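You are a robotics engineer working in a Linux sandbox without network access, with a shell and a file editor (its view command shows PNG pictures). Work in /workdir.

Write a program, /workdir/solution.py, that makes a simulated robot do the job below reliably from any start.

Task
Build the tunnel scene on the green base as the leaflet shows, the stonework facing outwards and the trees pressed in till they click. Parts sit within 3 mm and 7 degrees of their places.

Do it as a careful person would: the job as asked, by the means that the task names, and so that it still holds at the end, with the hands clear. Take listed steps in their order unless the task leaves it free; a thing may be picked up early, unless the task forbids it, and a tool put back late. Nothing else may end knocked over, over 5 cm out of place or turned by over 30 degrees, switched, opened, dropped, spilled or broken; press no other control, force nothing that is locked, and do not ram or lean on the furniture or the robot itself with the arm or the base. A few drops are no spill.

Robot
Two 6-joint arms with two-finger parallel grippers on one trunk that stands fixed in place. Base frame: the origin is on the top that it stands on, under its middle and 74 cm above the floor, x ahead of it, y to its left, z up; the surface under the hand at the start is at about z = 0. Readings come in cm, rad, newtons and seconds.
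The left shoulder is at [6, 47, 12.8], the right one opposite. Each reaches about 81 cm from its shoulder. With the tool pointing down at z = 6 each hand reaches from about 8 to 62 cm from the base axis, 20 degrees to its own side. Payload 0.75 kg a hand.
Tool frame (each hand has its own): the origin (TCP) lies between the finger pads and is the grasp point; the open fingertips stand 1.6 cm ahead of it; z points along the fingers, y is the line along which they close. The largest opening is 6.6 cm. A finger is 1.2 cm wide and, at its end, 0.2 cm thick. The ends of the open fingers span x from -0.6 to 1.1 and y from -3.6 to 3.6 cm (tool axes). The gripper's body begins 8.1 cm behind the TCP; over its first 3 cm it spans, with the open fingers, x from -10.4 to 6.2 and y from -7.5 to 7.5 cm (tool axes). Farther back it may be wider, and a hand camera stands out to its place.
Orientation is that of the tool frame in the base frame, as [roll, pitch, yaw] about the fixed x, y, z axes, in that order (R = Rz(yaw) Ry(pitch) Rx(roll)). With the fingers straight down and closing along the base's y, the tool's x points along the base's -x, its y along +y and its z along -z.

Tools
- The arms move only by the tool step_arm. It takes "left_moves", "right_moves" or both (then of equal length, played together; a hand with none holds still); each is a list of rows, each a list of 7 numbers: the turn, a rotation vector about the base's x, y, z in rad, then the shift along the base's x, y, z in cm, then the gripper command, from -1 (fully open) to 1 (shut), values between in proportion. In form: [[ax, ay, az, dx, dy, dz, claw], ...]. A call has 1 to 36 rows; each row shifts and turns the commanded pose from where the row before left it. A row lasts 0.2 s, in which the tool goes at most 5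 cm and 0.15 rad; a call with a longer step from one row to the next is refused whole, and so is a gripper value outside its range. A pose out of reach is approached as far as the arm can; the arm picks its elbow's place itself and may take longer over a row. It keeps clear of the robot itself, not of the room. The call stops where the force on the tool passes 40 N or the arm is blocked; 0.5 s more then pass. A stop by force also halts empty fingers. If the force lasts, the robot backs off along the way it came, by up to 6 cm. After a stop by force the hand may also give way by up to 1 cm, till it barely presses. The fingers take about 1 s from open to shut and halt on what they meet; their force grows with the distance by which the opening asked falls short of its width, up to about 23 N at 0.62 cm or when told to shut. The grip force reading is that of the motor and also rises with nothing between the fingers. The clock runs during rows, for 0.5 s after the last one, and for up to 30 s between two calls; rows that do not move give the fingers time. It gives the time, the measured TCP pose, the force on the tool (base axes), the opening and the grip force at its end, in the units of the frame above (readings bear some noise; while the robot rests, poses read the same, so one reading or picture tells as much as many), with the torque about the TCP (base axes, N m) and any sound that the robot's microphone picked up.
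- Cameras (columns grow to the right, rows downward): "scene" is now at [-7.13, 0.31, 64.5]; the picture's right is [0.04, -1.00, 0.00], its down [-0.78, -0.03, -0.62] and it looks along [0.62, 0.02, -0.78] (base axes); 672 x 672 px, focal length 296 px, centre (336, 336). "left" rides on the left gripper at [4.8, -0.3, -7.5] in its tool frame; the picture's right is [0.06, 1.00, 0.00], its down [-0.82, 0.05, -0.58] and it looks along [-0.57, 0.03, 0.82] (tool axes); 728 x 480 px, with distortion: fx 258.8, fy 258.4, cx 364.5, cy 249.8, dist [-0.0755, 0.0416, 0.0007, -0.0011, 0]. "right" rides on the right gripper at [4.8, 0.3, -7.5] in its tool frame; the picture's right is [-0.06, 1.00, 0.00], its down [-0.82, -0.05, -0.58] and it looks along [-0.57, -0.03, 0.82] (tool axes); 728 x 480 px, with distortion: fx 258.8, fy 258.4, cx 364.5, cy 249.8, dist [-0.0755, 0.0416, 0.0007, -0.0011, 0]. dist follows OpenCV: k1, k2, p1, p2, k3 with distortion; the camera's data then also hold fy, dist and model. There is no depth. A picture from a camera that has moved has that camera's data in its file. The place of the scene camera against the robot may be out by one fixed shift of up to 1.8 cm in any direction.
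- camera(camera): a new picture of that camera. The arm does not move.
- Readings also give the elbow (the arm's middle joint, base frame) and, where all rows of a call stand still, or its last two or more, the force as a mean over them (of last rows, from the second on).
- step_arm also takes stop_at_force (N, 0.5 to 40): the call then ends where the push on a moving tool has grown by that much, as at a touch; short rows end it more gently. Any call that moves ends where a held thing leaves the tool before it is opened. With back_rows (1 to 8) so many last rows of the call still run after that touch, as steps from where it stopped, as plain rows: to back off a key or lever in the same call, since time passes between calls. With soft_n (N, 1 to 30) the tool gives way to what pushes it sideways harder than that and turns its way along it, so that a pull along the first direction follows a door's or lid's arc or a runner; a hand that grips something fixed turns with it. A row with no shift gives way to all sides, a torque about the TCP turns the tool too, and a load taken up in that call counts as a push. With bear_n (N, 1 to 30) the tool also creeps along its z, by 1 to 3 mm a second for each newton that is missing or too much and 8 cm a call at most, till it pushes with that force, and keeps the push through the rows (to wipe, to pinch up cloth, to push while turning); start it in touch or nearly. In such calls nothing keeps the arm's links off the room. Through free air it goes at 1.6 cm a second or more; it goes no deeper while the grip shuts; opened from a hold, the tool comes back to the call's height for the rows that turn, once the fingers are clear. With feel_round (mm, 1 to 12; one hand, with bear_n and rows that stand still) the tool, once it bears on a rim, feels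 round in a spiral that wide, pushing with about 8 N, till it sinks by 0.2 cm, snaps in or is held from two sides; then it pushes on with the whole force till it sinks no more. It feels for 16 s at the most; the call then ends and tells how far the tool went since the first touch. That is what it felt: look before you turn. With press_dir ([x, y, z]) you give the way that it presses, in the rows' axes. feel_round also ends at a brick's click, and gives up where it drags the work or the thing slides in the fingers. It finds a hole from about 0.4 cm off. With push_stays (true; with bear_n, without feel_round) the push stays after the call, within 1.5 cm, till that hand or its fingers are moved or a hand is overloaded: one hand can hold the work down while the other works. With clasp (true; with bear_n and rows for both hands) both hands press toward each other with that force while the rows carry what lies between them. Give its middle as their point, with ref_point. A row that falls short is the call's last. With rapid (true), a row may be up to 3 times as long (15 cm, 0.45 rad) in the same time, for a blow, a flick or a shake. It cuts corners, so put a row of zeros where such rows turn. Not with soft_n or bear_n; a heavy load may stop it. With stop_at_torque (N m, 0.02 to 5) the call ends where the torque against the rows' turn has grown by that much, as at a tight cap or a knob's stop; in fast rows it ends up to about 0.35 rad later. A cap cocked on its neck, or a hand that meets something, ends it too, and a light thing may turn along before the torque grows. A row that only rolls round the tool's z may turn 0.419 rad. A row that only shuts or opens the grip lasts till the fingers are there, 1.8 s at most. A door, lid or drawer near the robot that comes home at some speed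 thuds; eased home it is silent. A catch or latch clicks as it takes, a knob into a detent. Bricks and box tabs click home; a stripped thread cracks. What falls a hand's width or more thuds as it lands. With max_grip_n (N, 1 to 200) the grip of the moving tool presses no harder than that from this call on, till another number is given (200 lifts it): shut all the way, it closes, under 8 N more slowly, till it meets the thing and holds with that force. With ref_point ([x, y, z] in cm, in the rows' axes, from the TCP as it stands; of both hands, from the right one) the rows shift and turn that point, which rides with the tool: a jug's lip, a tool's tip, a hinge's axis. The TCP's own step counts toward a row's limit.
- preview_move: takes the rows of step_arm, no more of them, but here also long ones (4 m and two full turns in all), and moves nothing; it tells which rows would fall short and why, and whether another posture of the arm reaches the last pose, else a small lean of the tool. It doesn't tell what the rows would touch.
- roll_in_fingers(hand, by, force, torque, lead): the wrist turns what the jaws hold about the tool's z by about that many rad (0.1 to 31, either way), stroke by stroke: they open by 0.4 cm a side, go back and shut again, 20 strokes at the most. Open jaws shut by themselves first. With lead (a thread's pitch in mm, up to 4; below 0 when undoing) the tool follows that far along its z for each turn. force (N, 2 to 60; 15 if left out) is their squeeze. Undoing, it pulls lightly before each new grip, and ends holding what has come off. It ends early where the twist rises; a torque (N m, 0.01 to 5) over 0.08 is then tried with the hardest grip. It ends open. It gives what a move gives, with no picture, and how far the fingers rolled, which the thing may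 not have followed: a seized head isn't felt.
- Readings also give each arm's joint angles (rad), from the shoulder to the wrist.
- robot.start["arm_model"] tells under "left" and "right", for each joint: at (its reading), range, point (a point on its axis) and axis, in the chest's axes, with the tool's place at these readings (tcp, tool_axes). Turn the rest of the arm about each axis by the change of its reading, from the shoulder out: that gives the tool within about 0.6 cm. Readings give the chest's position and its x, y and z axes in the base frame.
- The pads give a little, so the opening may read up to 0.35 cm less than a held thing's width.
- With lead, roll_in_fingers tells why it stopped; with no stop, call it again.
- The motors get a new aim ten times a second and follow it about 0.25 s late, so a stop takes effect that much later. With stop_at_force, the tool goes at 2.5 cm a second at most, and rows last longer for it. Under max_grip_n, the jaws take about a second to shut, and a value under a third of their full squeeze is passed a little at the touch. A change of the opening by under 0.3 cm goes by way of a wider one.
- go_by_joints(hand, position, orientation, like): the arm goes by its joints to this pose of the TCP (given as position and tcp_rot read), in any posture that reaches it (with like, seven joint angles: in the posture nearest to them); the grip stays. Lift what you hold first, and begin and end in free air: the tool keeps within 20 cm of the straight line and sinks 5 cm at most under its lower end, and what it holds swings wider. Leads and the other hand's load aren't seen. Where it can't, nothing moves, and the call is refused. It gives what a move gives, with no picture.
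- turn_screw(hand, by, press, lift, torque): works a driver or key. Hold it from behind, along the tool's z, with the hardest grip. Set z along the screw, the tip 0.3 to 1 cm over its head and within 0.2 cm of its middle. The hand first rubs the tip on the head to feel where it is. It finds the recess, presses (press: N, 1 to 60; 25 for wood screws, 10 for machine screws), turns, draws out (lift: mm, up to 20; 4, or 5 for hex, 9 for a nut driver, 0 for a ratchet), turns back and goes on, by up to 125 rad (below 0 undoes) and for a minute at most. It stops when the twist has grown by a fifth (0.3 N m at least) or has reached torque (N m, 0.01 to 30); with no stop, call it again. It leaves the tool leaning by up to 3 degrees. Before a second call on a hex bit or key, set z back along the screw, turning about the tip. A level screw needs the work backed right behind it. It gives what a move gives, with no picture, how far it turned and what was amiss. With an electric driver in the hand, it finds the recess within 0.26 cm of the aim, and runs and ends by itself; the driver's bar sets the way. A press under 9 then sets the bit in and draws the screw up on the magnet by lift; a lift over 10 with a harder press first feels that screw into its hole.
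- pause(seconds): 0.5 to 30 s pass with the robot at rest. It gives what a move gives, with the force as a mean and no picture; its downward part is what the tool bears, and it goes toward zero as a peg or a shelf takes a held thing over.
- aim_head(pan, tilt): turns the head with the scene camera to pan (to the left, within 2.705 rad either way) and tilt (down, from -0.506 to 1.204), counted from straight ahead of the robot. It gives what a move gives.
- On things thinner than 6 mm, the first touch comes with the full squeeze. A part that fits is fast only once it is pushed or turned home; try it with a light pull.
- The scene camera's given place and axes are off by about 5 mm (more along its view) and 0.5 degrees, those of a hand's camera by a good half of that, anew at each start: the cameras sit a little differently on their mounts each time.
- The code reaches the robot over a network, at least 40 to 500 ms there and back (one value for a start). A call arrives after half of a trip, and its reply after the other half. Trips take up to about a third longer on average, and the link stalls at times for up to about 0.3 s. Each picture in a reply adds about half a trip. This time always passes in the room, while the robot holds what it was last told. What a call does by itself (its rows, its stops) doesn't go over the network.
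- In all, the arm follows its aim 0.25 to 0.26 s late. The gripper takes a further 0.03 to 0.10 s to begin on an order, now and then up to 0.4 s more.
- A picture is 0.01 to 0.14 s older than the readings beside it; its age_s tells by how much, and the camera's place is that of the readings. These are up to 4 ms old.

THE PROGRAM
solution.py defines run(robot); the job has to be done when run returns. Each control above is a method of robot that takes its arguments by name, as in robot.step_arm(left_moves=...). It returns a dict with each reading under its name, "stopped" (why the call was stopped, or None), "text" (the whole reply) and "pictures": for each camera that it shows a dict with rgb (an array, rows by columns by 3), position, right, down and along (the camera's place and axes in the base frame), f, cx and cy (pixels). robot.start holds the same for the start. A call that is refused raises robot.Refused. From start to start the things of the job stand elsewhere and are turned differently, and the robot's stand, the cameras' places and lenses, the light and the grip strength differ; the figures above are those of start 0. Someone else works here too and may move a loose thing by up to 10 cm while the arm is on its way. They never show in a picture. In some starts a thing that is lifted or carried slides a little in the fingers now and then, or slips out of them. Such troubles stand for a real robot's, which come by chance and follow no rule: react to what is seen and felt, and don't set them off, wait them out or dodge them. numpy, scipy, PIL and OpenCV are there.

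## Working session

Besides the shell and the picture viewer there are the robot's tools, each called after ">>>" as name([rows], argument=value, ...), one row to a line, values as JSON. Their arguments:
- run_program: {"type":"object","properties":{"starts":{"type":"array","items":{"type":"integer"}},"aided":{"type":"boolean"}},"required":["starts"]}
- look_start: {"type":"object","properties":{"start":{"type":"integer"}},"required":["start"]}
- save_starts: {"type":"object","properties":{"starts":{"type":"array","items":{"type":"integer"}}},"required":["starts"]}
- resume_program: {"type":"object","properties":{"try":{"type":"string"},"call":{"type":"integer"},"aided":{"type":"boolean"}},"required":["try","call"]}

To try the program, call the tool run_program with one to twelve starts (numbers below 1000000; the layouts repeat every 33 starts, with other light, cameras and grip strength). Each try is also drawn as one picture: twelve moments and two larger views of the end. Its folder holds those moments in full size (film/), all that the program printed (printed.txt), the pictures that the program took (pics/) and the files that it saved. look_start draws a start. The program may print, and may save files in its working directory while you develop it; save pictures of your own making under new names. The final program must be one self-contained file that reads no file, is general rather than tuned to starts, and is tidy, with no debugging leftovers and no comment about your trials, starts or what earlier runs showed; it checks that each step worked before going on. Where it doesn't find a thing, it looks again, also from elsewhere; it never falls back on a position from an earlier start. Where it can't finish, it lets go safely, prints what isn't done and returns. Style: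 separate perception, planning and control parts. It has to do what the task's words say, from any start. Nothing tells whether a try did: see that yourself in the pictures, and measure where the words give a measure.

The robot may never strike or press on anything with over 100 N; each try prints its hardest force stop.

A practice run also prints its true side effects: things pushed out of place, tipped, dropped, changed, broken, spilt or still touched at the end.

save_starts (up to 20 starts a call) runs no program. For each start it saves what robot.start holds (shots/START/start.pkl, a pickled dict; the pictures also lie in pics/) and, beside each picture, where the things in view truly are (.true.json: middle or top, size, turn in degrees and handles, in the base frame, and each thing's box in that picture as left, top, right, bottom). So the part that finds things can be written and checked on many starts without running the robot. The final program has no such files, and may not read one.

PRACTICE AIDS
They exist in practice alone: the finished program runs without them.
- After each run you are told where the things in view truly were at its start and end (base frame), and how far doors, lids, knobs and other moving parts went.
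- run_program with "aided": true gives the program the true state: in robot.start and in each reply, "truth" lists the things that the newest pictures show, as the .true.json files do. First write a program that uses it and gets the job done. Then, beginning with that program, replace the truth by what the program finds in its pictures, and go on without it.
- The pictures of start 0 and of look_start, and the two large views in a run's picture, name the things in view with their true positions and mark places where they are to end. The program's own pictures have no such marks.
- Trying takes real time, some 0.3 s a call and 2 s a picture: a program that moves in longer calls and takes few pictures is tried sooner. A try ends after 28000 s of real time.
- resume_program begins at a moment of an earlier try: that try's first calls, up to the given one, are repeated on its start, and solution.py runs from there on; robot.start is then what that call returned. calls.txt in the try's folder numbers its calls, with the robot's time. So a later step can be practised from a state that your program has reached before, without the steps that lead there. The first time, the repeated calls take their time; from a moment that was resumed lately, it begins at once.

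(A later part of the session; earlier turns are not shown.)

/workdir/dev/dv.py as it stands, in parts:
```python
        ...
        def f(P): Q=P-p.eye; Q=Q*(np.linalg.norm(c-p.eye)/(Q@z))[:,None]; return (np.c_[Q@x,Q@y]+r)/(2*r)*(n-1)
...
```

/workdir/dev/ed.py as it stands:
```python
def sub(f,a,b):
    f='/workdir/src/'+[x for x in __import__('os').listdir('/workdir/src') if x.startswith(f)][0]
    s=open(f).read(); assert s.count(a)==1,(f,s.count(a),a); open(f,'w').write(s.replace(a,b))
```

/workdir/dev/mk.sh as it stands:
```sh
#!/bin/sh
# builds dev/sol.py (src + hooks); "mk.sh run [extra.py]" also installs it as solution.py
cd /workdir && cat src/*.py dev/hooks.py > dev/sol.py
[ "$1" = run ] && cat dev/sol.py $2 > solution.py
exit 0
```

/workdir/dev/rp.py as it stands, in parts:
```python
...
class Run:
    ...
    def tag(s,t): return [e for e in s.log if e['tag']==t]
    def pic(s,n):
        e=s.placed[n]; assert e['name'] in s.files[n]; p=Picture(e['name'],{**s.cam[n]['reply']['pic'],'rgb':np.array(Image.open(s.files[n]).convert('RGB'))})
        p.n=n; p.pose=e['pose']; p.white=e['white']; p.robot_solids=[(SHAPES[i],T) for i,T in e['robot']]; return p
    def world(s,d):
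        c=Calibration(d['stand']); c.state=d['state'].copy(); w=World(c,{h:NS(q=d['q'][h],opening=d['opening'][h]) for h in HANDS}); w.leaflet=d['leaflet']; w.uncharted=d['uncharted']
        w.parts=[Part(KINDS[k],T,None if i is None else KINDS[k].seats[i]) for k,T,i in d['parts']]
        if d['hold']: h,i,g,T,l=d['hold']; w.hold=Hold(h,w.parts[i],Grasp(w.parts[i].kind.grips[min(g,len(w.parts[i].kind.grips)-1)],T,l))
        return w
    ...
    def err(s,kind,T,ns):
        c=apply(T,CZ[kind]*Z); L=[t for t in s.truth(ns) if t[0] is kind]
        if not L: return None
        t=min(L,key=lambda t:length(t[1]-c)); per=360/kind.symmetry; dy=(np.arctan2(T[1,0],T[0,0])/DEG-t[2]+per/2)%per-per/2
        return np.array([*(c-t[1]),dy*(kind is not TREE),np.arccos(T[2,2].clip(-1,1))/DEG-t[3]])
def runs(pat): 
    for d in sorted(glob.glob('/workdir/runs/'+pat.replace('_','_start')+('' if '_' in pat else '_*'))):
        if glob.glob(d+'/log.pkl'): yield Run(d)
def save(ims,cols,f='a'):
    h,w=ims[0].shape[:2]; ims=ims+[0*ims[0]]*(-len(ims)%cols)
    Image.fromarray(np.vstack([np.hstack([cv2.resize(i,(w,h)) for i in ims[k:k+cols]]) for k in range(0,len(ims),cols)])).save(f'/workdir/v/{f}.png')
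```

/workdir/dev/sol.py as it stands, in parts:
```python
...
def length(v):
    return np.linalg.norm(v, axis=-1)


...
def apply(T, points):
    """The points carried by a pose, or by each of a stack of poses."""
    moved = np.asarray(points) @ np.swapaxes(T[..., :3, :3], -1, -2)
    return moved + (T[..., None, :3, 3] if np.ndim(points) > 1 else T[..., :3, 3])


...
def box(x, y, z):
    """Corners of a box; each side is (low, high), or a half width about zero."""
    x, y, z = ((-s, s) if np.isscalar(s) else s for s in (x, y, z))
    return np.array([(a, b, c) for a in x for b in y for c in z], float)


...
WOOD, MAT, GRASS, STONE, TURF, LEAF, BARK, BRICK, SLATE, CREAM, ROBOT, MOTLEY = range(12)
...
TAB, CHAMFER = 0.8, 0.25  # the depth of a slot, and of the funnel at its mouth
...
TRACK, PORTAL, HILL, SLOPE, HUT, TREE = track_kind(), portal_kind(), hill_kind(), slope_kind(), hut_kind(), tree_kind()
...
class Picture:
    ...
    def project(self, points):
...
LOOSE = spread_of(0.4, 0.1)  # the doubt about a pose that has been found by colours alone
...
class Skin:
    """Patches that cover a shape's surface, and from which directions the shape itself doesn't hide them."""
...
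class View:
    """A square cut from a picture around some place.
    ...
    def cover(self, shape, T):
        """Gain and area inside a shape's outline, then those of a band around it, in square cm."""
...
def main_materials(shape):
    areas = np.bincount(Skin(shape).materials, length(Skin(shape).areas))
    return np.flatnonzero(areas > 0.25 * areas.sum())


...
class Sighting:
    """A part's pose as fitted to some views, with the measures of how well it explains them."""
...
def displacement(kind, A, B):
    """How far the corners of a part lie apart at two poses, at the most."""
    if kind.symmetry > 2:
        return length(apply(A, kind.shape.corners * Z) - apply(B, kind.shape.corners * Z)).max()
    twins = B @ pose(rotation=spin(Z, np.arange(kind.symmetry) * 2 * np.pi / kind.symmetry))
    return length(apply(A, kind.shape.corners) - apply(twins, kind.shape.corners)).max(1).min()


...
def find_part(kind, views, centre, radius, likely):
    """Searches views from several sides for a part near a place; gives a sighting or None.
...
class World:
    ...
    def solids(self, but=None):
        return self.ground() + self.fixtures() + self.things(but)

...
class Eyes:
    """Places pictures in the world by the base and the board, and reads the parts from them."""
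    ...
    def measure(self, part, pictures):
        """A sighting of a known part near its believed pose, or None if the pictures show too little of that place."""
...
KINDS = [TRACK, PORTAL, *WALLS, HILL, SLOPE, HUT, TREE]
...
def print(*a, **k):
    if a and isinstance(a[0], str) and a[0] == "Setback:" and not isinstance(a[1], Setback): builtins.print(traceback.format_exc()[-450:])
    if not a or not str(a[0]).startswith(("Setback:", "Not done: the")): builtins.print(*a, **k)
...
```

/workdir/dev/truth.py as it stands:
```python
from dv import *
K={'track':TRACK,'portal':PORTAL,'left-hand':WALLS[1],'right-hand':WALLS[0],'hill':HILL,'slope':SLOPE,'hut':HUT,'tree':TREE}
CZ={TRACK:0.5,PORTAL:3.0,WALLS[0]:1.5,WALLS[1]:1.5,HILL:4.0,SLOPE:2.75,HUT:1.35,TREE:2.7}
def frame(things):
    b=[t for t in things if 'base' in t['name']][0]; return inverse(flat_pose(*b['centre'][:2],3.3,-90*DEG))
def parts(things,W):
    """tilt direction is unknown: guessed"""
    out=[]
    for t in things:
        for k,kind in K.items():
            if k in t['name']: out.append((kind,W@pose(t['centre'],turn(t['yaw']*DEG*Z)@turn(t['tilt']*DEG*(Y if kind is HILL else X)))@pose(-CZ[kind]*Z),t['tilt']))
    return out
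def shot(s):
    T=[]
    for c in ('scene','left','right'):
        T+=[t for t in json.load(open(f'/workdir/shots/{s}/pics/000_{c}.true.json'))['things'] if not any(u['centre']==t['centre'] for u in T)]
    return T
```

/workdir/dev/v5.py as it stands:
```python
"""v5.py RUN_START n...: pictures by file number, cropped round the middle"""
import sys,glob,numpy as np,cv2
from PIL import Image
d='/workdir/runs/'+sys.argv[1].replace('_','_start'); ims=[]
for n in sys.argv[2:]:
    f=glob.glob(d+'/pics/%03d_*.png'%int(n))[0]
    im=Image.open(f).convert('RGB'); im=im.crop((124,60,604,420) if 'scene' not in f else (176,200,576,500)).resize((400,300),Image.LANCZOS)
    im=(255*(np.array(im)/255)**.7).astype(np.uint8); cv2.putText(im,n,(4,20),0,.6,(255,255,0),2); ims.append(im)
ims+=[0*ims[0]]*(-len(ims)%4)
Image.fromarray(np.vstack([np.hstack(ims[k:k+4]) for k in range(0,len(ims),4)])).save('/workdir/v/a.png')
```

```bash
cd /workdir; grep -v " pic \| grip \| trim \|discover" runs/033_start1019/trace.txt | cut -c1-200 | grep -v "measure.*\(portal\|wall\|track\|hill\)" | head -120; tail -5 runs/033_start1019/trace.txt | cut -c1-200; grep -n "3000\|limit\|LIMIT" dev/hooks.py
```

```text
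 1124    found hill [-0.05 -0.03  0.02] [0.12 0.18 0.11] agr 0.50 sup 0.83 spill 0.14 pat 1.00 ext 400
 1124    found track [ 7.67  0.08 -0.45] [-0.    0.17  0.19] agr 0.74 sup 0.98 spill 0.06 pat 2.30 ext 381
 1124    found portal [-3.51 -0.02 -0.06] [ -0.71   1.07 -91.04] agr 0.68 sup 0.88 spill 0.15 pat 0.00 ext 132
 1124    weigh  portal [-3.51 -0.02 -0.06] 0.00 -> 0.00
 1124    found portal [ 3.39  0.04 -0.05] [-0.18 -0.7  90.  ] agr 0.68 sup 0.80 spill 0.09 pat 0.97 ext 213
 1124    weigh  portal [ 3.39  0.04 -0.05] 0.97 -> 0.97
 1124    found right-hand wall [-3.51 -7.65 -0.01] [ -0.69   0.8  -89.37] agr 0.83 sup 0.87 spill 0.02 pat 0.40 ext 162
 1124    weigh  right-hand wall [-3.51 -7.65 -0.01] 0.40 -> 0.40
 1124    found left-hand wall [ 3.39 -7.62  0.02] [ 0.12 -0.49 89.55] agr 0.82 sup 0.91 spill 0.00 pat 0.43 ext 169
 1124    weigh  left-hand wall [ 3.39 -7.62  0.02] 0.43 -> 0.43
 1144    found track [-7.47 -0.03 -0.33] [-0.15  0.04  0.07] agr 0.72 sup 0.95 spill 0.01 pat 2.51 ext 471
 1176    found tree [-38.91  -9.52  -1.98] [-27.03  99.11 -83.74] agr 0.89 sup 0.75 spill 0.00 pat 1.00 ext 116
 1191    found hut [24.81  1.83 -2.18] [ -0.42  -0.42 141.15] agr 0.79 sup 0.68 spill 0.00 pat 1.00 ext 139
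 1200    found slope [-0.04  7.72  0.04] [  0.68  -0.48 179.96] agr 0.64 sup 0.76 spill 0.13 pat 1.00 ext 213
 1200    found right-hand wall [ 3.35  7.63 -0.02] [ 0.76  0.67 89.3 ] agr 0.78 sup 0.87 spill 0.00 pat 0.07 ext 79
 1200    weigh  right-hand wall [ 3.35  7.63 -0.02] 0.07 -> 0.07
 1200    found left-hand wall [-3.44  7.58 -0.  ] [  0.29  -0.22 -90.07] agr 0.88 sup 0.83 spill 0.00 pat 0.15 ext 70
 1200    weigh  left-hand wall [-3.44  7.58 -0.  ] 0.15 -> 0.15
 1218    found tree [-18.6  -20.73  -2.45] [ 0.17 -0.01  8.86] agr 0.82 sup 0.74 spill 0.00 pat 1.00 ext 82
 1227    found tree [ -9.8  -22.53  -2.48] [ -0.17   0.04 104.58] agr 0.85 sup 0.72 spill 0.00 pat 1.00 ext 86
 1236    weigh  portal [-3.47 -0.06 -0.07] 2.00 -> 2.00
 1236    weigh  right-hand wall [-3.48 -7.65 -0.02] 1.92 -> 2.32
 1236    weigh  left-hand wall [ 3.37 -7.62  0.01] 0.74 -> 1.18
 1236    weigh  left-hand wall [-3.45  7.61 -0.01] 1.97 -> 2.12
 1492 inspect
 1503    measure slope [78, 79] none None
 1638 plan slope [ 0.  -7.7] None
 1638 SETBACK no way is found to bring a slope to its seat 
 1772 plan slope [ 0.  -7.7] None
 1772 SETBACK no way is found to bring a slope to its seat 
 1893 plan slope [ 0.  -7.7] None
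 1893 SETBACK no way is found to bring a slope to its seat 
 2084 plan slope [ 0.  -7.7] None
 2084 SETBACK no way is found to bring a slope to its seat 
 2253 plan slope [ 0.  -7.7] None
 2253 SETBACK no way is found to bring a slope to its seat 
 2412 plan slope [ 0.  -7.7] None
 2412 SETBACK no way is found to bring a slope to its seat 
 2540 plan slope [ 0.  -7.7] None
 2540 SETBACK no way is found to bring a slope to its seat 
 2691    found slope [ 33.57 -11.99   1.57] [ 62.65 123.08 -13.38] agr 0.68 sup 0.53 spill 0.00 pat 1.00 ext 290
 2691 plan slope [ 0.  -7.7] ('right', 18, 'from', array([ 33.57, -11.99,   1.57]), 'to', array([ 11.5 , -28.73,  -0.5 ]), 'tilt 53', 'call', 665)
 2706    measure slope [287] agr 0.66 sup 0.53 spill 0.00 pat 1.00 ext 143 [ 0.01 -0.04 -0.01 -0.21 -0.19  0.25]
 2734    measure slope [288, 289] agr 0.57 sup 0.69 spill 0.00 pat 1.00 ext 276 [ 0.01  0.   -0.02 -0.13  0.05  0.03]
 2740       lower 2 [0.09 0.07 0.02] [2.1, -1.5, -1.2]
 2740    measure slope [290, 291] agr 0.65 sup 0.70 spill 0.00 pat 1.00 ext 269 [ 0.   -0.01  0.01 -0.94 -0.15 -0.03]
 2748       press 3.5 [-0.   -0.02  0.  ]
 2748    measure slope [292, 293] agr 0.65 sup 0.68 spill 0.00 pat 1.00 ext 271 [-0.01  0.01  0.02 -0.32 -0.03 -0.01]
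 2758    measure slope [294, 295] agr 0.64 sup 0.68 spill 0.00 pat 1.00 ext 299 [-0.01 -0.    0.01 -0.24 -0.09  0.05]
 2773 plan slope [ 0.  -7.7] ('right', 1, 'from', array([ 11.48, -28.76,  -0.46]), 'to', array([ 0.01, -7.68,  0.04]), 'tilt 60', 'call', 701)
 2778    measure slope [297] agr 0.60 sup 0.82 spill 0.00 pat 1.00 ext 164 [ 0.01  0.02 -0.02  0.22 -0.02  0.34]
 2802    measure slope [298, 299] agr 0.68 sup 0.46 spill 0.02 pat 1.00 ext 262 [ 0.06 -0.05 -0.02  0.56 -0.4  -1.2 ]
 2808       lower 2 [-0.02 -0.07  0.07] [-0.3, -0.6, 0.0]
 2808    measure slope [300, 301] agr 0.73 sup 0.62 spill 0.01 pat 1.00 ext 266 [-0.02  0.06 -0.04 -0.09  0.13  0.36]
 2816       lower 3 [-0.03 -0.13 -0.17] [0.2, -1.6, -3.0]
 2816    measure slope [302, 303] agr 0.72 sup 0.77 spill 0.03 pat 1.00 ext 225 [-0.01 -0.02  0.04 -0.23  0.08  0.28]
 2823       press 3.5 [-0.01  0.06  0.05]
 2823    measure slope [304, 305] agr 0.66 sup 0.76 spill 0.07 pat 1.00 ext 192 [ 0.01 -0.04 -0.02 -0.47 -0.06 -0.07]
 2833    measure slope [306, 307] agr 0.68 sup 0.85 spill 0.08 pat 1.00 ext 221 [-0.   -0.02  0.01 -0.16  0.32  0.27]
 2833 inspect
 2840    measure slope [308, 309] none None
 2840    measure slope [308, 309] agr 0.72 sup 0.77 spill 0.08 pat 1.00 ext 103 [ 0.    0.01  0.01  0.05 -0.04  0.25]
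 2840 EXAMINE portal
 2858 EXAMINE left-hand wall
 2873 plan hut [10.5 -6.2] ('right', 0, 'from', array([24.81,  1.83, -2.18]), 'to', array([10.51, -6.21, -0.25]), 'tilt 15', 'call', 754)
 2877    measure hut [315] agr 0.00 sup -1.00 spill 0.00 pat 1.00 ext 57 [ 0.  0.  0. -0.  0.  0.]
 2877 LOSE hut
 2877 SETBACK the hut is not where it should be 
 2889    found hut [29.4   6.91 -2.15] [ -0.47  -0.52 156.61] agr 0.79 sup 0.70 spill 0.00 pat 1.00 ext 139
 2889 plan hut [10.5 -6.2] ('right', 0, 'from', array([29.4 ,  6.91, -2.15]), 'to', array([10.51, -6.19, -0.25]), 'tilt 15', 'call', 764)
 2894    measure hut [319] agr 0.89 sup 0.92 spill 0.00 pat 1.00 ext 57 [ 0.   -0.    0.01  0.04  0.02  0.02]
 2918    measure hut [320, 321] agr 0.89 sup 0.82 spill 0.01 pat 1.00 ext 102 [-0.01  0.01  0.02  0.23 -0.06 -0.04]
 2924       lower 2 [-0.09  0.04 -0.04] [0.5, 2.6, 0.4]
 2924    measure hut [322, 323] agr 0.89 sup 0.83 spill 0.00 pat 1.00 ext 102 [-0.   -0.02 -0.01  0.08  0.01  0.02]
 2931       press 3.5 [ 0.05 -0.03 -0.01]
 2931    measure hut [324, 325] agr 0.88 sup 0.81 spill 0.00 pat 1.00 ext 78 [-0.   -0.01  0.01 -0.18 -0.02  0.01]
 2942    measure hut [326, 327] agr 0.81 sup 0.88 spill 0.00 pat 1.00 ext 102 [ 0.   -0.01 -0.02 -0.01  0.06  0.1 ]
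 2942 inspect
 2952    measure slope [328, 329] agr 0.72 sup 0.31 spill 0.07 pat 1.00 ext 58 [ 0.14  0.16 -0.02  1.43 -1.58 -1.81]
 2952    measure slope [328, 329] agr 0.70 sup 0.81 spill 0.01 pat 1.00 ext 86 [-0.   -0.02  0.    0.23 -0.1   0.35]
 2952    measure hut [328, 329] agr 0.82 sup 0.89 spill 0.00 pat 1.00 ext 85 [ 0.03 -0.04 -0.02  0.16  0.1   0.07]
 2968 plan tree [12.   7.8] ('right', 0, 'from', array([ -9.8 , -22.53,  -2.48]), 'to', array([12.01,  7.79,  0.04]), 'tilt 7', 'call', 803)
 2976    measure tree [331] agr 0.75 sup 0.86 spill 0.00 pat 1.00 ext 47 [-0.    0.01  0.01 -0.03  0.04  0.02]
 3001    measure tree [332, 333] agr 0.80 sup 0.76 spill 0.00 pat 1.00 ext 73 [-0.01 -0.   -0.04 -0.    0.07  0.01]
 3007       lower 2 [-0.04  0.03 -0.04] [0.0, -0.3, -1.5]
 3007    measure tree [334, 335] agr 0.76 sup 0.77 spill 0.00 pat 1.00 ext 73 [ 0.03  0.   -0.03 -0.04 -0.04  0.01]
 3010    !! snap None
 3012       press 3.5 [-0.01 -0.01  0.03]
 3021    measure tree [336, 337] agr 0.82 sup 0.85 spill 0.00 pat 1.00 ext 92 [ 0.01  0.    0.02  0.09 -0.01 -0.02]
 3032 plan tree [-11.5   7.5] ('left', 0, 'from', array([-18.6 , -20.73,  -2.45]), 'to', array([-11.49,   7.5 ,   0.03]), 'tilt 0', 'call', 837)
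 3039    measure tree [339] agr 0.72 sup 0.89 spill 0.00 pat 1.00 ext 39 [-0.02 -0.11 -0.03 -1.74  0.03 -1.28]
 3064    measure tree [340, 341] agr 0.80 sup 0.88 spill 0.00 pat 1.00 ext 71 [-0.01  0.03  0.03  0.3   0.12  0.01]
 3070       lower 2 [-0.03 -0.02 -0.1 ] [-1.3, 1.7, -0.8]
 3070    measure tree [342, 343] agr 0.80 sup 0.86 spill 0.00 pat 1.00 ext 69 [0.02 0.03 0.01 0.25 0.01 0.02]
 3073    !! snap None
 3075       press 3.5 [0.04 0.02 0.  ]
 3084    measure tree [344, 345] agr 0.81 sup 0.85 spill 0.00 pat 1.00 ext 82 [-0.01 -0.01  0.01  0.2  -0.03 -0.02]
 3095 VERDICT ['tree 14.53 t0 y0']
 3084       pic 344 left [-14.36   4.22  16.37] [('base', 0.7, 211), ('board', 0.32, 21)]
 3084       pic 345 right [ -9.42 -16.67  13.35] [('base', 0.73, 205), ('board', 0.59, 41)]
 3084    measure tree [344, 345] agr 0.81 sup 0.85 spill 0.00 pat 1.00 ext 82 [-0.01 -0.01  0.01  0.2  -0.03 -0.02]
 3090       grip left 6.6 6.58
 3095 VERDICT ['tree 14.53 t0 y0']
8:class D: log = []; n = 0; world = None; link = None; trace = None; cap = 3000
```

```bash
cd /workdir; grep -n "TINTS" -A22 src/d_perception.py | sed -n 1,40p; sed -n 48,70p src/b_kit.py; cat > dev/t111.py <<'EOF'
"""replay discoveries of one kind near a true place"""
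from rp import *
import sol
R=Run(sys.argv[1]); kind=eval(sys.argv[2]); T=eval(sys.argv[3]); tmax=float(sys.argv[4]); ims=[]
for e in R.tag('discover'):
    if e['t']<=tmax and length((e['centre']-apply(T,kind.shape.middle))[:2])<6:
        pics=[R.pic(k) for k in e['pics']]; w=R.world(e['world'])
        views=[View(p,w.solids(),e['centre'],14,cells=192) for p in pics]
        s=Sighting(kind,views,T,LOOSE); f=find_part(kind,views,e['centre'],7.5,[])
        print(e['t'],e['pics'],'at truth agr %.2f sup %.2f spill %.2f'%(s.agreement,s.support,s.spill),[round(v.cover(kind.shape,s.pose)[0]/v.cover(kind.shape,s.pose)[1],2) for v in views],'found',f and '%.2f'%displacement(kind,f.pose,T),flush=True)
        if len(ims)<16 and len(pics)==2:
            for p,v in zip(pics,views):
                px=p.project(p.eye+v.rays).reshape(192,192,2).astype(np.float32)
                ims.append(cv2.resize(cv2.remap(np.array(Image.open(R.files[p.n]).convert('RGB')),px[...,0],px[...,1],1)[48:144,48:144],(300,300)))
                ims.append(cv2.resize(np.uint8(127+127*np.dstack([v.gain[STONE],v.gain[TURF],0*v.gain[0]]))[48:144,48:144],(300,300),interpolation=0))
save(ims,4)
EOF
cd dev; ./py t111.py 033_1019 SLOPE "pose((33.57,-11.99,1.57),turn(np.array([62.65,123.08,-13.38])*DEG))" 2695
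```

```text
9:TINTS = {
10-    WOOD: ((0.18, -0.235, -0.15), (0.040, 0.040, 0.33), (-0.14, 0.11)),
11-    MAT: ((0.00, 0.00, -0.08), (0.016, 0.018, 0.33), (0.00, 0.01)),
12-    GRASS: ((-0.025, -0.50, -0.43), (0.036, 0.036, 0.26), (0.08, 0.10)),
13-    STONE: ((0.11, -0.07, -0.65), (0.032, 0.036, 0.42), (-0.05, 0.10)),
14-    TURF: ((0.085, -0.27, -0.85), (0.025, 0.038, 0.33), (-0.01, 0.05)),
15-    LEAF: ((-0.205, -0.72, -1.09), (0.052, 0.085, 0.30), (-0.08, 0.22)),
16-    BARK: ((0.215, -0.15, -1.10), (0.035, 0.042, 0.33), (-0.08, 0.09)),
17-    BRICK: ((0.32, -0.20, -1.30), (0.070, 0.055, 0.35), (-0.05, 0.08)),
18-    SLATE: ((0.035, 0.055, -0.80), (0.022, 0.030, 0.27), (-0.05, 0.08)),
19-    CREAM: ((0.11, -0.17, -0.45), (0.030, 0.035, 0.35), (-0.03, 0.05)),
20-    ROBOT: ((0.10, -0.08, -1.52), (0.050, 0.075, 0.45), (-0.03, 0.02)),
21-}
22:TINT_MEAN, TINT_SPREAD, TINT_DRIFT = (np.array(column, np.float32) for column in zip(*TINTS.values()))
23-PLAIN_WHITE = np.array([0.0, -0.04, 5.15], np.float32)
24-
25-
26-def tint_misfit(tints, material):
27-    """Squared distance of tints from a material's, in units of its spread."""
28-    off = tints - TINT_MEAN[material]
29-    off[..., :2] -= off[..., 2:] * TINT_DRIFT[material]
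30-    return (off / TINT_SPREAD[material]) ** 2 @ np.ones(3, np.float32)
31-
32-
33-class Picture:
34-    """One picture with its lens, its place in the world, and the robot's parts that may be in view."""
35-
36-    def __init__(self, name, data):
37-        self.name = name
38-        self.light = cv2.GaussianBlur((data["rgb"].astype(np.float32) + 8) ** 2, (0, 0), 0.6)
39-        self.size = np.array(self.light.shape[1::-1])
40-        self.focal = np.array([data["f"], data.get("fy", data["f"])], float)
41-        self.centre = np.array([data["cx"], data["cy"]]) - 0.5
42-        self.distortion = np.array(data.get("dist", np.zeros(5)), float)
43-        axes = np.column_stack([data["right"], data["down"], data["along"]])
44-        self.reported = pose(data["position"], turn(rotvec(axes)))
    outer = [(4.65, 0), (4.65, 3.3), (4.65, 6.2), (2.2, 6.2), (0, 6.2)]
    inner = [(3.2, 0), (3.7, 3.3), (3.45, 4.15), (2.2, 4.95), (0, 5.25)]
    tabs = [(STONE, box(0.6, 0.22, (-TAB, 0)) + (4 * side, 0, 0)) for side in SIDES]
    return Shape(arch(STONE, outer, inner, 1, 0.3) + tabs + [(STONE, box(2.2, 0.3, (6.2, 6.8)))])


def wall_shape(high_end):
    pieces = [box((-2.8, -2.05), 0.3, (0, 1.1)), box(1.8, 0.22, (-TAB, 0)),
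              prism([(-2.05, 0), (-2.05, 1.1), (2.25, 3.8), (2.8, 3.8), (2.8, 0)], 1, 0.3)]
    return Shape([(STONE, corners * (high_end, 1, 1)) for corners in pieces], spacing=0.2)


def hill_shape():
    outer = [(4.8, 0), (4.8, 4.8), (4.66, 6.0), (4.05, 7.16), (2.95, 8.05), (1.54, 8.6), (0, 8.77)]
    inner = [(3.88, 0), (3.88, 3.3), (3.56, 3.87), (3.07, 4.41), (2.27, 4.89), (1.21, 5.22), (0, 5.34)]
    tabs = [(TURF, box(2, 0.4, (-TAB, 0)) + (0, 4.25 * side, 0)) for side in SIDES]
    roots = (1.6, -3.6, 7.55), (-1.45, -2.8, 8.1), (0.2, -0.9, 8.67), (-1.2, 2.3, 8.3), (1.4, 3.3, 7.8)
    bushes = [(LEAF, lathe([(0.55, -0.05), (0.3, 0.28)], sides=6) @ turn(-0.2 * y * X).T + (x, y, z))
              for x, y, z in roots]
    return Shape(arch(TURF, outer, inner, 0, 2.88) + tabs + bushes, spacing=0.3)


def slope_shape():
1159.5 [18, 19, 13] at truth agr 0.67 sup 0.51 spill 0.00 [np.float64(0.58), np.float64(0.46), np.float64(0.48)] found None
1159.5 [18, 19] at truth agr 0.67 sup 0.52 spill 0.00 [np.float64(0.58), np.float64(0.46)] found None
1287.2 [41, 42, 13] at truth agr 0.66 sup 0.42 spill 0.00 [np.float64(0.53), np.float64(0.29), np.float64(0.47)] found None
1287.2 [41, 42] at truth agr 0.66 sup 0.40 spill 0.00 [np.float64(0.53), np.float64(0.29)] found None
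1337.2 [49, 50, 13] at truth agr 0.68 sup 0.51 spill 0.00 [np.float64(0.46), np.float64(0.6), np.float64(0.48)] found None
1337.2 [49, 50] at truth agr 0.69 sup 0.53 spill 0.00 [np.float64(0.46), np.float64(0.6)] found None
1411.9 [63, 64, 13] at truth agr 0.64 sup 0.38 spill 0.00 [np.float64(0.43), np.float64(0.26), np.float64(0.48)] found None
1411.9 [63, 64] at truth agr 0.63 sup 0.34 spill 0.01 [np.float64(0.43), np.float64(0.26)] found None
1459.6 [71, 72, 13] at truth agr 0.68 sup 0.52 spill 0.00 [np.float64(0.47), np.float64(0.61), np.float64(0.47)] found None
1459.6 [71, 72] at truth agr 0.69 sup 0.54 spill 0.00 [np.float64(0.47), np.float64(0.61)] found None
1522.0 [81, 82, 80] at truth agr 0.66 sup 0.47 spill 0.00 [np.float64(0.45), np.float64(0.49), np.float64(0.47)] found None
1522.0 [81, 82] at truth agr 0.66 sup 0.47 spill 0.00 [np.float64(0.45), np.float64(0.49)] found None
1576.2 [92, 93, 80] at truth agr 0.64 sup 0.42 spill 0.00 [np.float64(0.53), np.float64(0.28), np.float64(0.46)] found None
1576.2 [92, 93] at truth agr 0.63 sup 0.40 spill 0.01 [np.float64(0.53), np.float64(0.28)] found None
1629.1 [100, 101, 80] at truth agr 0.67 sup 0.51 spill 0.00 [np.float64(0.58), np.float64(0.47), np.float64(0.48)] found None
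1629.1 [100, 101] at truth agr 0.66 sup 0.53 spill 0.00 [np.float64(0.58), np.float64(0.47)] found None
1648.8 [104, 105, 103] at truth agr 0.67 sup 0.46 spill 0.00 [np.float64(0.38), np.float64(0.55), np.float64(0.47)] found None
1648.8 [104, 105] at truth agr 0.66 sup 0.46 spill 0.00 [np.float64(0.38), np.float64(0.55)] found None
1700.1 [115, 116, 103] at truth agr 0.65 sup 0.53 spill 0.00 [np.float64(0.53), np.float64(0.59), np.float64(0.48)] found None
1700.1 [115, 116] at truth agr 0.64 sup 0.56 spill 0.00 [np.float64(0.53), np.float64(0.59)] found None
1763.0 [125, 126, 103] at truth agr 0.68 sup 0.44 spill 0.00 [np.float64(0.39), np.float64(0.48), np.float64(0.47)] found None
1763.0 [125, 126] at truth agr 0.67 sup 0.43 spill 0.00 [np.float64(0.39), np.float64(0.48)] found None
1784.5 [129, 130, 128] at truth agr 0.64 sup 0.42 spill 0.00 [np.float64(0.46), np.float64(0.32), np.float64(0.47)] found None
1784.5 [129, 130] at truth agr 0.63 sup 0.39 spill 0.00 [np.float64(0.46), np.float64(0.32)] found None
1820.8 [136, 137, 128] at truth agr 0.69 sup 0.51 spill 0.00 [np.float64(0.46), np.float64(0.59), np.float64(0.48)] found 0.08
1820.8 [136, 137] at truth agr 0.69 sup 0.52 spill 0.00 [np.float64(0.46), np.float64(0.59)] found None
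1881.3 [144, 145, 128] at truth agr 0.66 sup 0.42 spill 0.00 [np.float64(0.53), np.float64(0.28), np.float64(0.48)] found None
1881.3 [144, 145] at truth agr 0.65 sup 0.40 spill 0.01 [np.float64(0.53), np.float64(0.28)] found None
1903.1 [148, 149, 147] at truth agr 0.67 sup 0.49 spill 0.00 [np.float64(0.54), np.float64(0.46), np.float64(0.48)] found None
1903.1 [148, 149] at truth agr 0.66 sup 0.50 spill 0.00 [np.float64(0.54), np.float64(0.46)] found None
1933.1 [154, 155, 147] at truth agr 0.64 sup 0.49 spill 0.00 [np.float64(0.44), np.float64(0.56), np.float64(0.47)] found None
1933.1 [154, 155] at truth agr 0.63 sup 0.50 spill 0.01 [np.float64(0.44), np.float64(0.56)] found None
1975.4 [161, 162, 147] at truth agr 0.66 sup 0.46 spill 0.01 [np.float64(0.3), np.float64(0.63), np.float64(0.47)] found None
1975.4 [161, 162] at truth agr 0.65 sup 0.45 spill 0.01 [np.float64(0.31), np.float64(0.63)] found None
2010.7 [167, 168, 147] at truth agr 0.67 sup 0.46 spill 0.00 [np.float64(0.44), np.float64(0.47), np.float64(0.48)] found None
2010.7 [167, 168] at truth agr 0.66 sup 0.46 spill 0.00 [np.float64(0.44), np.float64(0.47)] found None
2046.4 [172, 173, 147] at truth agr 0.64 sup 0.43 spill 0.00 [np.float64(0.46), np.float64(0.35), np.float64(0.48)] found None
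2046.4 [172, 173] at truth agr 0.62 sup 0.41 spill 0.00 [np.float64(0.46), np.float64(0.35)] found None
2061.0 [175, 176, 147] at truth agr 0.68 sup 0.43 spill 0.00 [np.float64(0.38), np.float64(0.45), np.float64(0.48)] found None
2061.0 [175, 176] at truth agr 0.67 sup 0.41 spill 0.00 [np.float64(0.38), np.float64(0.45)] found None
2094.9 [181, 182, 180] at truth agr 0.54 sup 0.49 spill 0.00 [np.float64(0.48), np.float64(0.51), np.float64(0.48)] found None
2094.9 [181, 182] at truth agr 0.52 sup 0.49 spill 0.00 [np.float64(0.48), np.float64(0.51)] found None
2128.2 [188, 189, 180] at truth agr 0.64 sup 0.49 spill 0.00 [np.float64(0.48), np.float64(0.53), np.float64(0.45)] found None
2128.2 [188, 189] at truth agr 0.64 sup 0.50 spill 0.00 [np.float64(0.48), np.float64(0.53)] found 0.07
2165.1 [194, 195, 180] at truth agr 0.66 sup 0.44 spill 0.00 [np.float64(0.49), np.float64(0.36), np.float64(0.46)] found None
2165.1 [194, 195] at truth agr 0.66 sup 0.42 spill 0.00 [np.float64(0.49), np.float64(0.36)] found None
2200.6 [200, 201, 180] at truth agr 0.68 sup 0.50 spill 0.01 [np.float64(0.54), np.float64(0.47), np.float64(0.48)] found None
2200.6 [200, 201] at truth agr 0.68 sup 0.51 spill 0.01 [np.float64(0.54), np.float64(0.47)] found None
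2242.2 [206, 207, 180] at truth agr 0.66 sup 0.41 spill 0.00 [np.float64(0.47), np.float64(0.3), np.float64(0.46)] found None
2242.2 [206, 207] at truth agr 0.66 sup 0.38 spill 0.00 [np.float64(0.47), np.float64(0.3)] found None
2265.7 [210, 211, 209] at truth agr 0.67 sup 0.42 spill 0.00 [np.float64(0.51), np.float64(0.3), np.float64(0.46)] found None
2265.7 [210, 211] at truth agr 0.67 sup 0.40 spill 0.00 [np.float64(0.51), np.float64(0.3)] found None
2300.3 [217, 218, 209] at truth agr 0.67 sup 0.43 spill 0.00 [np.float64(0.35), np.float64(0.48), np.float64(0.48)] found None
2300.3 [217, 218] at truth agr 0.67 sup 0.41 spill 0.00 [np.float64(0.35), np.float64(0.48)] found None
2337.8 [223, 224, 209] at truth agr 0.58 sup 0.46 spill 0.00 [np.float64(0.46), np.float64(0.43), np.float64(0.48)] found None
2337.8 [223, 224] at truth agr 0.56 sup 0.45 spill 0.00 [np.float64(0.45), np.float64(0.44)] found None
2359.1 [226, 227, 209] at truth agr 0.61 sup 0.50 spill 0.00 [np.float64(0.45), np.float64(0.61), np.float64(0.47)] found None
2359.1 [226, 227] at truth agr 0.60 sup 0.51 spill 0.00 [np.float64(0.45), np.float64(0.6)] found None
2402.7 [233, 234, 209] at truth agr 0.68 sup 0.45 spill 0.00 [np.float64(0.59), np.float64(0.32), np.float64(0.46)] found None
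2402.7 [233, 234] at truth agr 0.68 sup 0.44 spill 0.00 [np.float64(0.59), np.float64(0.32)] found None
2424.4 [237, 238, 236] at truth agr 0.70 sup 0.48 spill 0.00 [np.float64(0.47), np.float64(0.48), np.float64(0.49)] found None
2424.4 [237, 238] at truth agr 0.69 sup 0.48 spill 0.00 [np.float64(0.47), np.float64(0.48)] found None
2465.8 [246, 247, 236] at truth agr 0.65 sup 0.48 spill 0.00 [np.float64(0.55), np.float64(0.44), np.float64(0.47)] found None
2465.8 [246, 247] at truth agr 0.65 sup 0.49 spill 0.00 [np.float64(0.55), np.float64(0.44)] found None
2529.9 [256, 257, 236] at truth agr 0.70 sup 0.48 spill 0.00 [np.float64(0.49), np.float64(0.46), np.float64(0.48)] found None
2529.9 [256, 257] at truth agr 0.69 sup 0.47 spill 0.00 [np.float64(0.49), np.float64(0.46)] found None
2552.2 [260, 261, 259] at truth agr 0.66 sup 0.47 spill 0.00 [np.float64(0.39), np.float64(0.57), np.float64(0.48)] found None
2552.2 [260, 261] at truth agr 0.65 sup 0.47 spill 0.00 [np.float64(0.39), np.float64(0.57)] found None
2614.5 [273, 274, 259] at truth agr 0.68 sup 0.51 spill 0.00 [np.float64(0.57), np.float64(0.48), np.float64(0.48)] found None
2614.5 [273, 274] at truth agr 0.68 sup 0.53 spill 0.00 [np.float64(0.57), np.float64(0.48)] found None
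2662.8 [281, 282, 259] at truth agr 0.67 sup 0.43 spill 0.00 [np.float64(0.56), np.float64(0.28), np.float64(0.47)] found None
2662.8 [281, 282] at truth agr 0.67 sup 0.41 spill 0.00 [np.float64(0.56), np.float64(0.28)] found None
2691.2 [285, 286, 259] at truth agr 0.68 sup 0.53 spill 0.00 [np.float64(0.49), np.float64(0.65), np.float64(0.47)] found 0.01
2691.2 [285, 286] at truth agr 0.68 sup -0.19 spill 0.00 [np.float64(-0.8), np.float64(-0.79)] found None
```

```bash
cd /workdir/dev; ./py - <<'EOF'
from ed import sub
sub('b','(TURF, box(2, 1.8, (-TAB, 0)))','(STONE, box(2, 1.8, (-TAB, 0)))')
EOF
./mk.sh; ./py -c "
from rp import *
print(main_materials(SLOPE.shape), np.bincount(Skin(SLOPE.shape).materials, length(Skin(SLOPE.shape).areas)), STONE, TURF)"; ./py t111.py 033_1019 SLOPE "pose((33.57,-11.99,1.57),turn(np.array([62.65,123.08,-13.38])*DEG))" 1790 | sed 's/np.float64//g'
```

```text
[3 4] [  0.      0.      0.     49.885 114.256] 3 4
1159.5 [18, 19, 13] at truth agr 0.79 sup 0.86 spill 0.03 [(0.85), (0.91), (0.83)] found 0.07
1159.5 [18, 19] at truth agr 0.80 sup 0.87 spill 0.03 [(0.84), (0.9)] found 0.07
1287.2 [41, 42, 13] at truth agr 0.81 sup 0.78 spill 0.03 [(0.92), (0.63), (0.81)] found 0.05
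1287.2 [41, 42] at truth agr 0.81 sup 0.76 spill 0.03 [(0.92), (0.63)] found 0.06
1337.2 [49, 50, 13] at truth agr 0.83 sup 0.89 spill 0.03 [(0.93), (0.9), (0.82)] found 0.10
1337.2 [49, 50] at truth agr 0.84 sup 0.92 spill 0.02 [(0.93), (0.9)] found 0.10
1411.9 [63, 64, 13] at truth agr 0.78 sup 0.76 spill 0.03 [(0.92), (0.56), (0.82)] found 0.07
1411.9 [63, 64] at truth agr 0.77 sup 0.73 spill 0.04 [(0.92), (0.56)] found 0.07
1459.6 [71, 72, 13] at truth agr 0.82 sup 0.88 spill 0.03 [(0.93), (0.88), (0.82)] found 0.05
1459.6 [71, 72] at truth agr 0.84 sup 0.90 spill 0.03 [(0.93), (0.87)] found 0.07
1522.0 [81, 82, 80] at truth agr 0.78 sup 0.84 spill 0.03 [(0.82), (0.89), (0.82)] found 0.05
1522.0 [81, 82] at truth agr 0.78 sup 0.85 spill 0.03 [(0.83), (0.89)] found 0.05
1576.2 [92, 93, 80] at truth agr 0.76 sup 0.76 spill 0.04 [(0.91), (0.58), (0.81)] found 0.11
1576.2 [92, 93] at truth agr 0.76 sup 0.73 spill 0.04 [(0.91), (0.58)] found 0.11
1629.1 [100, 101, 80] at truth agr 0.79 sup 0.85 spill 0.03 [(0.84), (0.89), (0.82)] found 0.08
1629.1 [100, 101] at truth agr 0.78 sup 0.86 spill 0.02 [(0.84), (0.89)] found 0.09
1648.8 [104, 105, 103] at truth agr 0.79 sup 0.81 spill 0.03 [(0.72), (0.9), (0.82)] found 0.06
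1648.8 [104, 105] at truth agr 0.79 sup 0.80 spill 0.02 [(0.72), (0.9)] found 0.08
1700.1 [115, 116, 103] at truth agr 0.77 sup 0.85 spill 0.03 [(0.84), (0.89), (0.82)] found 0.06
1700.1 [115, 116] at truth agr 0.76 sup 0.86 spill 0.03 [(0.84), (0.89)] found 0.06
1763.0 [125, 126, 103] at truth agr 0.82 sup 0.81 spill 0.02 [(0.75), (0.87), (0.81)] found 0.08
1763.0 [125, 126] at truth agr 0.81 sup 0.80 spill 0.02 [(0.75), (0.87)] found 0.08
1784.5 [129, 130, 128] at truth agr 0.76 sup 0.72 spill 0.04 [(0.85), (0.52), (0.81)] found 0.38
1784.5 [129, 130] at truth agr 0.75 sup 0.69 spill 0.04 [(0.85), (0.52)] found 0.05
```

```bash
cd /workdir/dev; ./py -c "
from rp import *
for k in KINDS:
    a=np.bincount(Skin(k.shape).materials, length(Skin(k.shape).areas)); print(k.name,(a/a.sum()).round(2))"; ./py t111.py 026_233 HILL "pose((18.67,1.92,6.56),turn(np.array([-2.16,-179.22,-3.31])*DEG))" 1136 | sed 's/np.float64//g' | tail -8
```

```text
track [0. 0. 0. 1.]
portal [0. 0. 0. 1.]
right-hand wall [0. 0. 0. 1.]
left-hand wall [0. 0. 0. 1.]
hill [0.   0.   0.   0.   0.98 0.02]
slope [0.   0.   0.   0.31 0.69]
hut [0.   0.   0.   0.   0.   0.   0.   0.67 0.3  0.03]
tree [0.   0.   0.   0.   0.   0.86 0.14]
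1111.3 [159, 160, 158] at truth agr 0.73 sup 0.80 spill 0.03 [(0.79), (0.8), (0.8)] found None
1111.3 [159, 160] at truth agr 0.74 sup 0.79 spill 0.02 [(0.79), (0.8)] found None
1135.5 [162, 163, 158] at truth agr 0.58 sup 0.80 spill 0.04 [(0.83), (0.77), (0.8)] found 0.50
1135.5 [162, 163] at truth agr 0.57 sup -0.06 spill 0.04 [(-0.04), (-0.07)] found None
```

View /workdir/v/a.png

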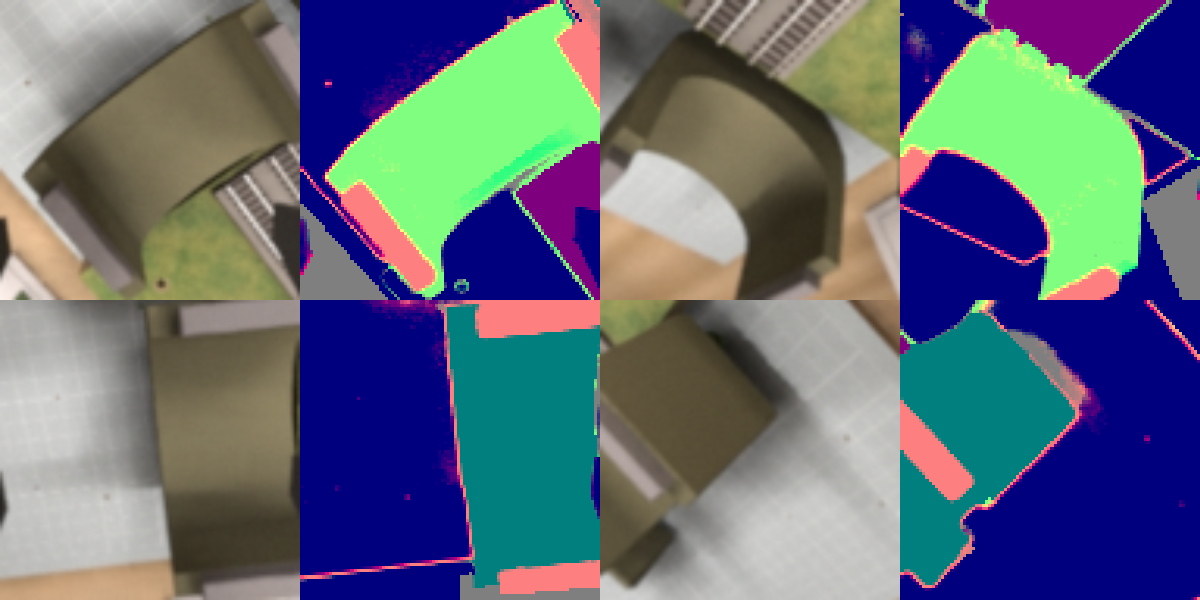

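```bash
cd /workdir/dev; ./py - <<'EOF'
from ed import sub
sub('b','tabs = [(TURF, box(2, 0.4,','tabs = [(STONE, box(2, 0.4,')
sub('e','''    areas = np.bincount(Skin(shape).materials, length(Skin(shape).areas))
''','''    """The materials that make up much of a shape's surface, its tabs aside."""
    skin = Skin(shape)
    areas = np.bincount(skin.materials, length(skin.areas) * (skin.points[:, 2] > -0.1))
''')
EOF
./mk.sh; ./py -c "
from rp import *
print([main_materials(k.shape) for k in KINDS])
R=Run('031_346'); e=R.tag('measure')[3]; print({k:v for k,v in e.items() if k!='world'})"; cat > t112.py <<'EOF'
"""replay measures of slopes and hills; compare logged and new results with truth"""
from rp import *
rows={}
for pat in sys.argv[1:]:
  for R in runs(pat):
    for e in R.tag('measure'):
        w=R.world(e['world']); part=w.parts[e['part']]
        if part.kind not in (SLOPE,HILL) or not e['result']: continue
        s=Eyes(w).measure(part,[R.pic(n) for n in e['pics']]); o=e['result']
        a,b=R.err(part.kind,o['pose'],e['pics']),R.err(part.kind,s.pose,e['pics'])
        if a is None: continue
        key=part.kind.name,'held' if w.hold and w.hold.part is part else 'seated' if part.seat is not None else 'loose'
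        row=[length(a[:3]),length(b[:3]),abs(a[3:]).max(),abs(b[3:]).max(),o['agreement'],s.agreement,o['support'],s.support]
        if row[0]<2: rows.setdefault(key,[]).append(row)
        if row[1]>row[0]+.1 or not s.present: print(R.name,e['t'],key,np.round(row,2),s.present,flush=True)
for k,r in sorted(rows.items()): r=np.array(r); print(k,len(r),'mean',r.mean(0).round(2),'max',r.max(0)[:4].round(2),'min',r.min(0)[4:].round(2))
EOF
(timeout 560 ./py t112.py 029 > /tmp/a0.txt 2>&1 &) ; timeout 550 ./py t112.py 031 > /tmp/a1.txt 2>&1; sleep 10; cat /tmp/a0.txt /tmp/a1.txt
```

```text
[array([3]), array([3]), array([3]), array([3]), array([4]), array([4]), array([7, 8]), array([5])]
{'tag': 'measure', 't': 210.4, 'part': 3, 'pics': [36], 'result': {'pose': array([[  1.   ,   0.   ,  -0.008,   0.014],
       [ -0.   ,   1.   ,   0.008, -15.904],
       [  0.008,  -0.008,   1.   ,  -1.562],
       [  0.   ,   0.   ,   0.   ,   1.   ]]), 'agreement': np.float64(0.926031100254403), 'support': np.float64(0.9743162825823133), 'spill': np.float64(0.0), 'pattern': np.float64(0.6349260210990906), 'extent': np.float64(232.91529641643308), 'area': np.float64(67.97993734067363), 'present': np.True_}}
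029_304 870.7 ('slope', 'loose') [ 9.93  9.93 13.1  13.1   0.01  0.01 -0.99 -0.99] False
029_322 1270.6 ('slope', 'loose') [ 7.4   7.37  1.01  1.09  0.09  0.1  -0.95 -0.95] False
031_334 1144.2 ('slope', 'loose') [ 8.05  8.05 11.73 11.73  0.03  0.03 -0.97 -0.97] False
031_346 1057.8 ('slope', 'loose') [ 8.45  8.45 11.05 11.05  0.01  0.01 -1.   -1.  ] False
031_346 1168.7 ('slope', 'held') [0.03 0.16 0.8  0.86 0.67 0.72 0.77 0.77] True
031_347 1120.5 ('slope', 'loose') [ 6.29  6.29  0.6   0.6   0.01  0.01 -0.81 -0.81] False
('hill', 'held') 57 mean [0.08 0.08 0.53 0.51 0.61 0.62 0.77 0.78] max [0.3  0.3  1.59 1.58] min [0.5  0.5  0.66 0.67]
('hill', 'loose') 29 mean [0.09 0.09 0.72 0.71 0.61 0.61 0.84 0.84] max [0.33 0.33 2.58 2.58] min [0.51 0.51 0.75 0.75]
('hill', 'seated') 50 mean [0.04 0.04 0.34 0.34 0.53 0.53 0.66 0.66] max [0.08 0.08 1.2  1.2 ] min [0.45 0.45 0.49 0.49]
('slope', 'held') 106 mean [0.08 0.08 0.59 0.58 0.74 0.74 0.76 0.77] max [0.17 0.18 2.81 2.33] min [0.61 0.62 0.36 0.36]
('slope', 'loose') 57 mean [0.1  0.1  0.65 0.65 0.76 0.76 0.9  0.9 ] max [0.5  0.5  2.65 2.65] min [0.63 0.63 0.61 0.61]
('slope', 'seated') 42 mean [0.08 0.08 0.5  0.5  0.7  0.7  0.75 0.75] max [0.54 0.55 3.7  3.69] min [0.56 0.56 0.08 0.08]
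```

```bash
cd /workdir; ls runs/032_start1021/pics | grep png | sort -n | tr '\n' ' ' | sed 's/.png//g; s/_left/l/g; s/_right/r/g; s/_scene/S/g' | cut -c1-1400
```

```text
000l 000r 000S 005S 006S 008l 011l 013l 016l 018l 022r 025r 027r 030r 032r 035S 037r 040r 043r 045r 049l 052l 056r 059r 063l 066l 070r 072r 076l 078l 081l 083l 085l 088l 091l 105l 106r 113l 114r 125l 126r 131S 134r 143l 144r 152l 153r 163l 164r 166l 168r 173S 176l 186l 187r 194l 195r 205l 206r 214l 215r 219S 222l 231l 232r 236l 237r 247l 248r 256l 257r 259l 261r 266S 269l 280l 281r 296l 297r 308l 309r 322l 323r 329l 330r 334l 335r 343l 344r 346l 348r 351l 353l 358l 368l 371l 373l 375r 378S 381l 390l 391r 403l 404r 413l 414r 427l 428r 433l 434r 440l 441r 448l 449r 451l 453r 456l 458l 462S 465l 468l 480l 482l 485l 487r 490S 493r 506l 507r 511l 512r 520l 521r 528l 529r 533S 536l 545l 546r 552l 553r 559l 560r 568l 569r 573S 576l 590l 591r 594l 595r 600l 601r 609l 610r 612l 614r 618S 621l 634l 635r 641l 642r 647l 648r 656l 657r 659l 661r 665S 668r 680l 681r 687l 688r 693l 694r 701l 702r 706S 709l 718l 719r 725l 726r 738l 739r 744l 745r 753l 754r 756l 758r 761S 764r 772l 773r 777l 778r 781l 782r 789l 790r 794S 797l 805l 806r 812l 813r 821l 822r 829l 830r 837l 838r 843S 846r 858l 859r 867l 868r 873l 874r 878l 879r 886l 887r 889l 891r 896S 899r 910l 911r 914l 915r 918l 919r 926l 927r 929l 931r 935S 938r 951l 952r 958l 959r 975l 976r 980S 983l 990l 991r 996l 997r 1007l 1008r 1012S 1015l 1026l 1027r 1032l 1033r 1045l 1046r 1048l 1050r 
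```

```bash
cd /workdir; sed -i 's/(124,60,604,420)/(204,110,524,350)/' dev/v5.py; dev/py dev/v5.py 032_1021 259 261 280 281 296 297 308 309 322 323 329 330 343 344 346 348 390 391 403 404
```

```text
(no output)
```

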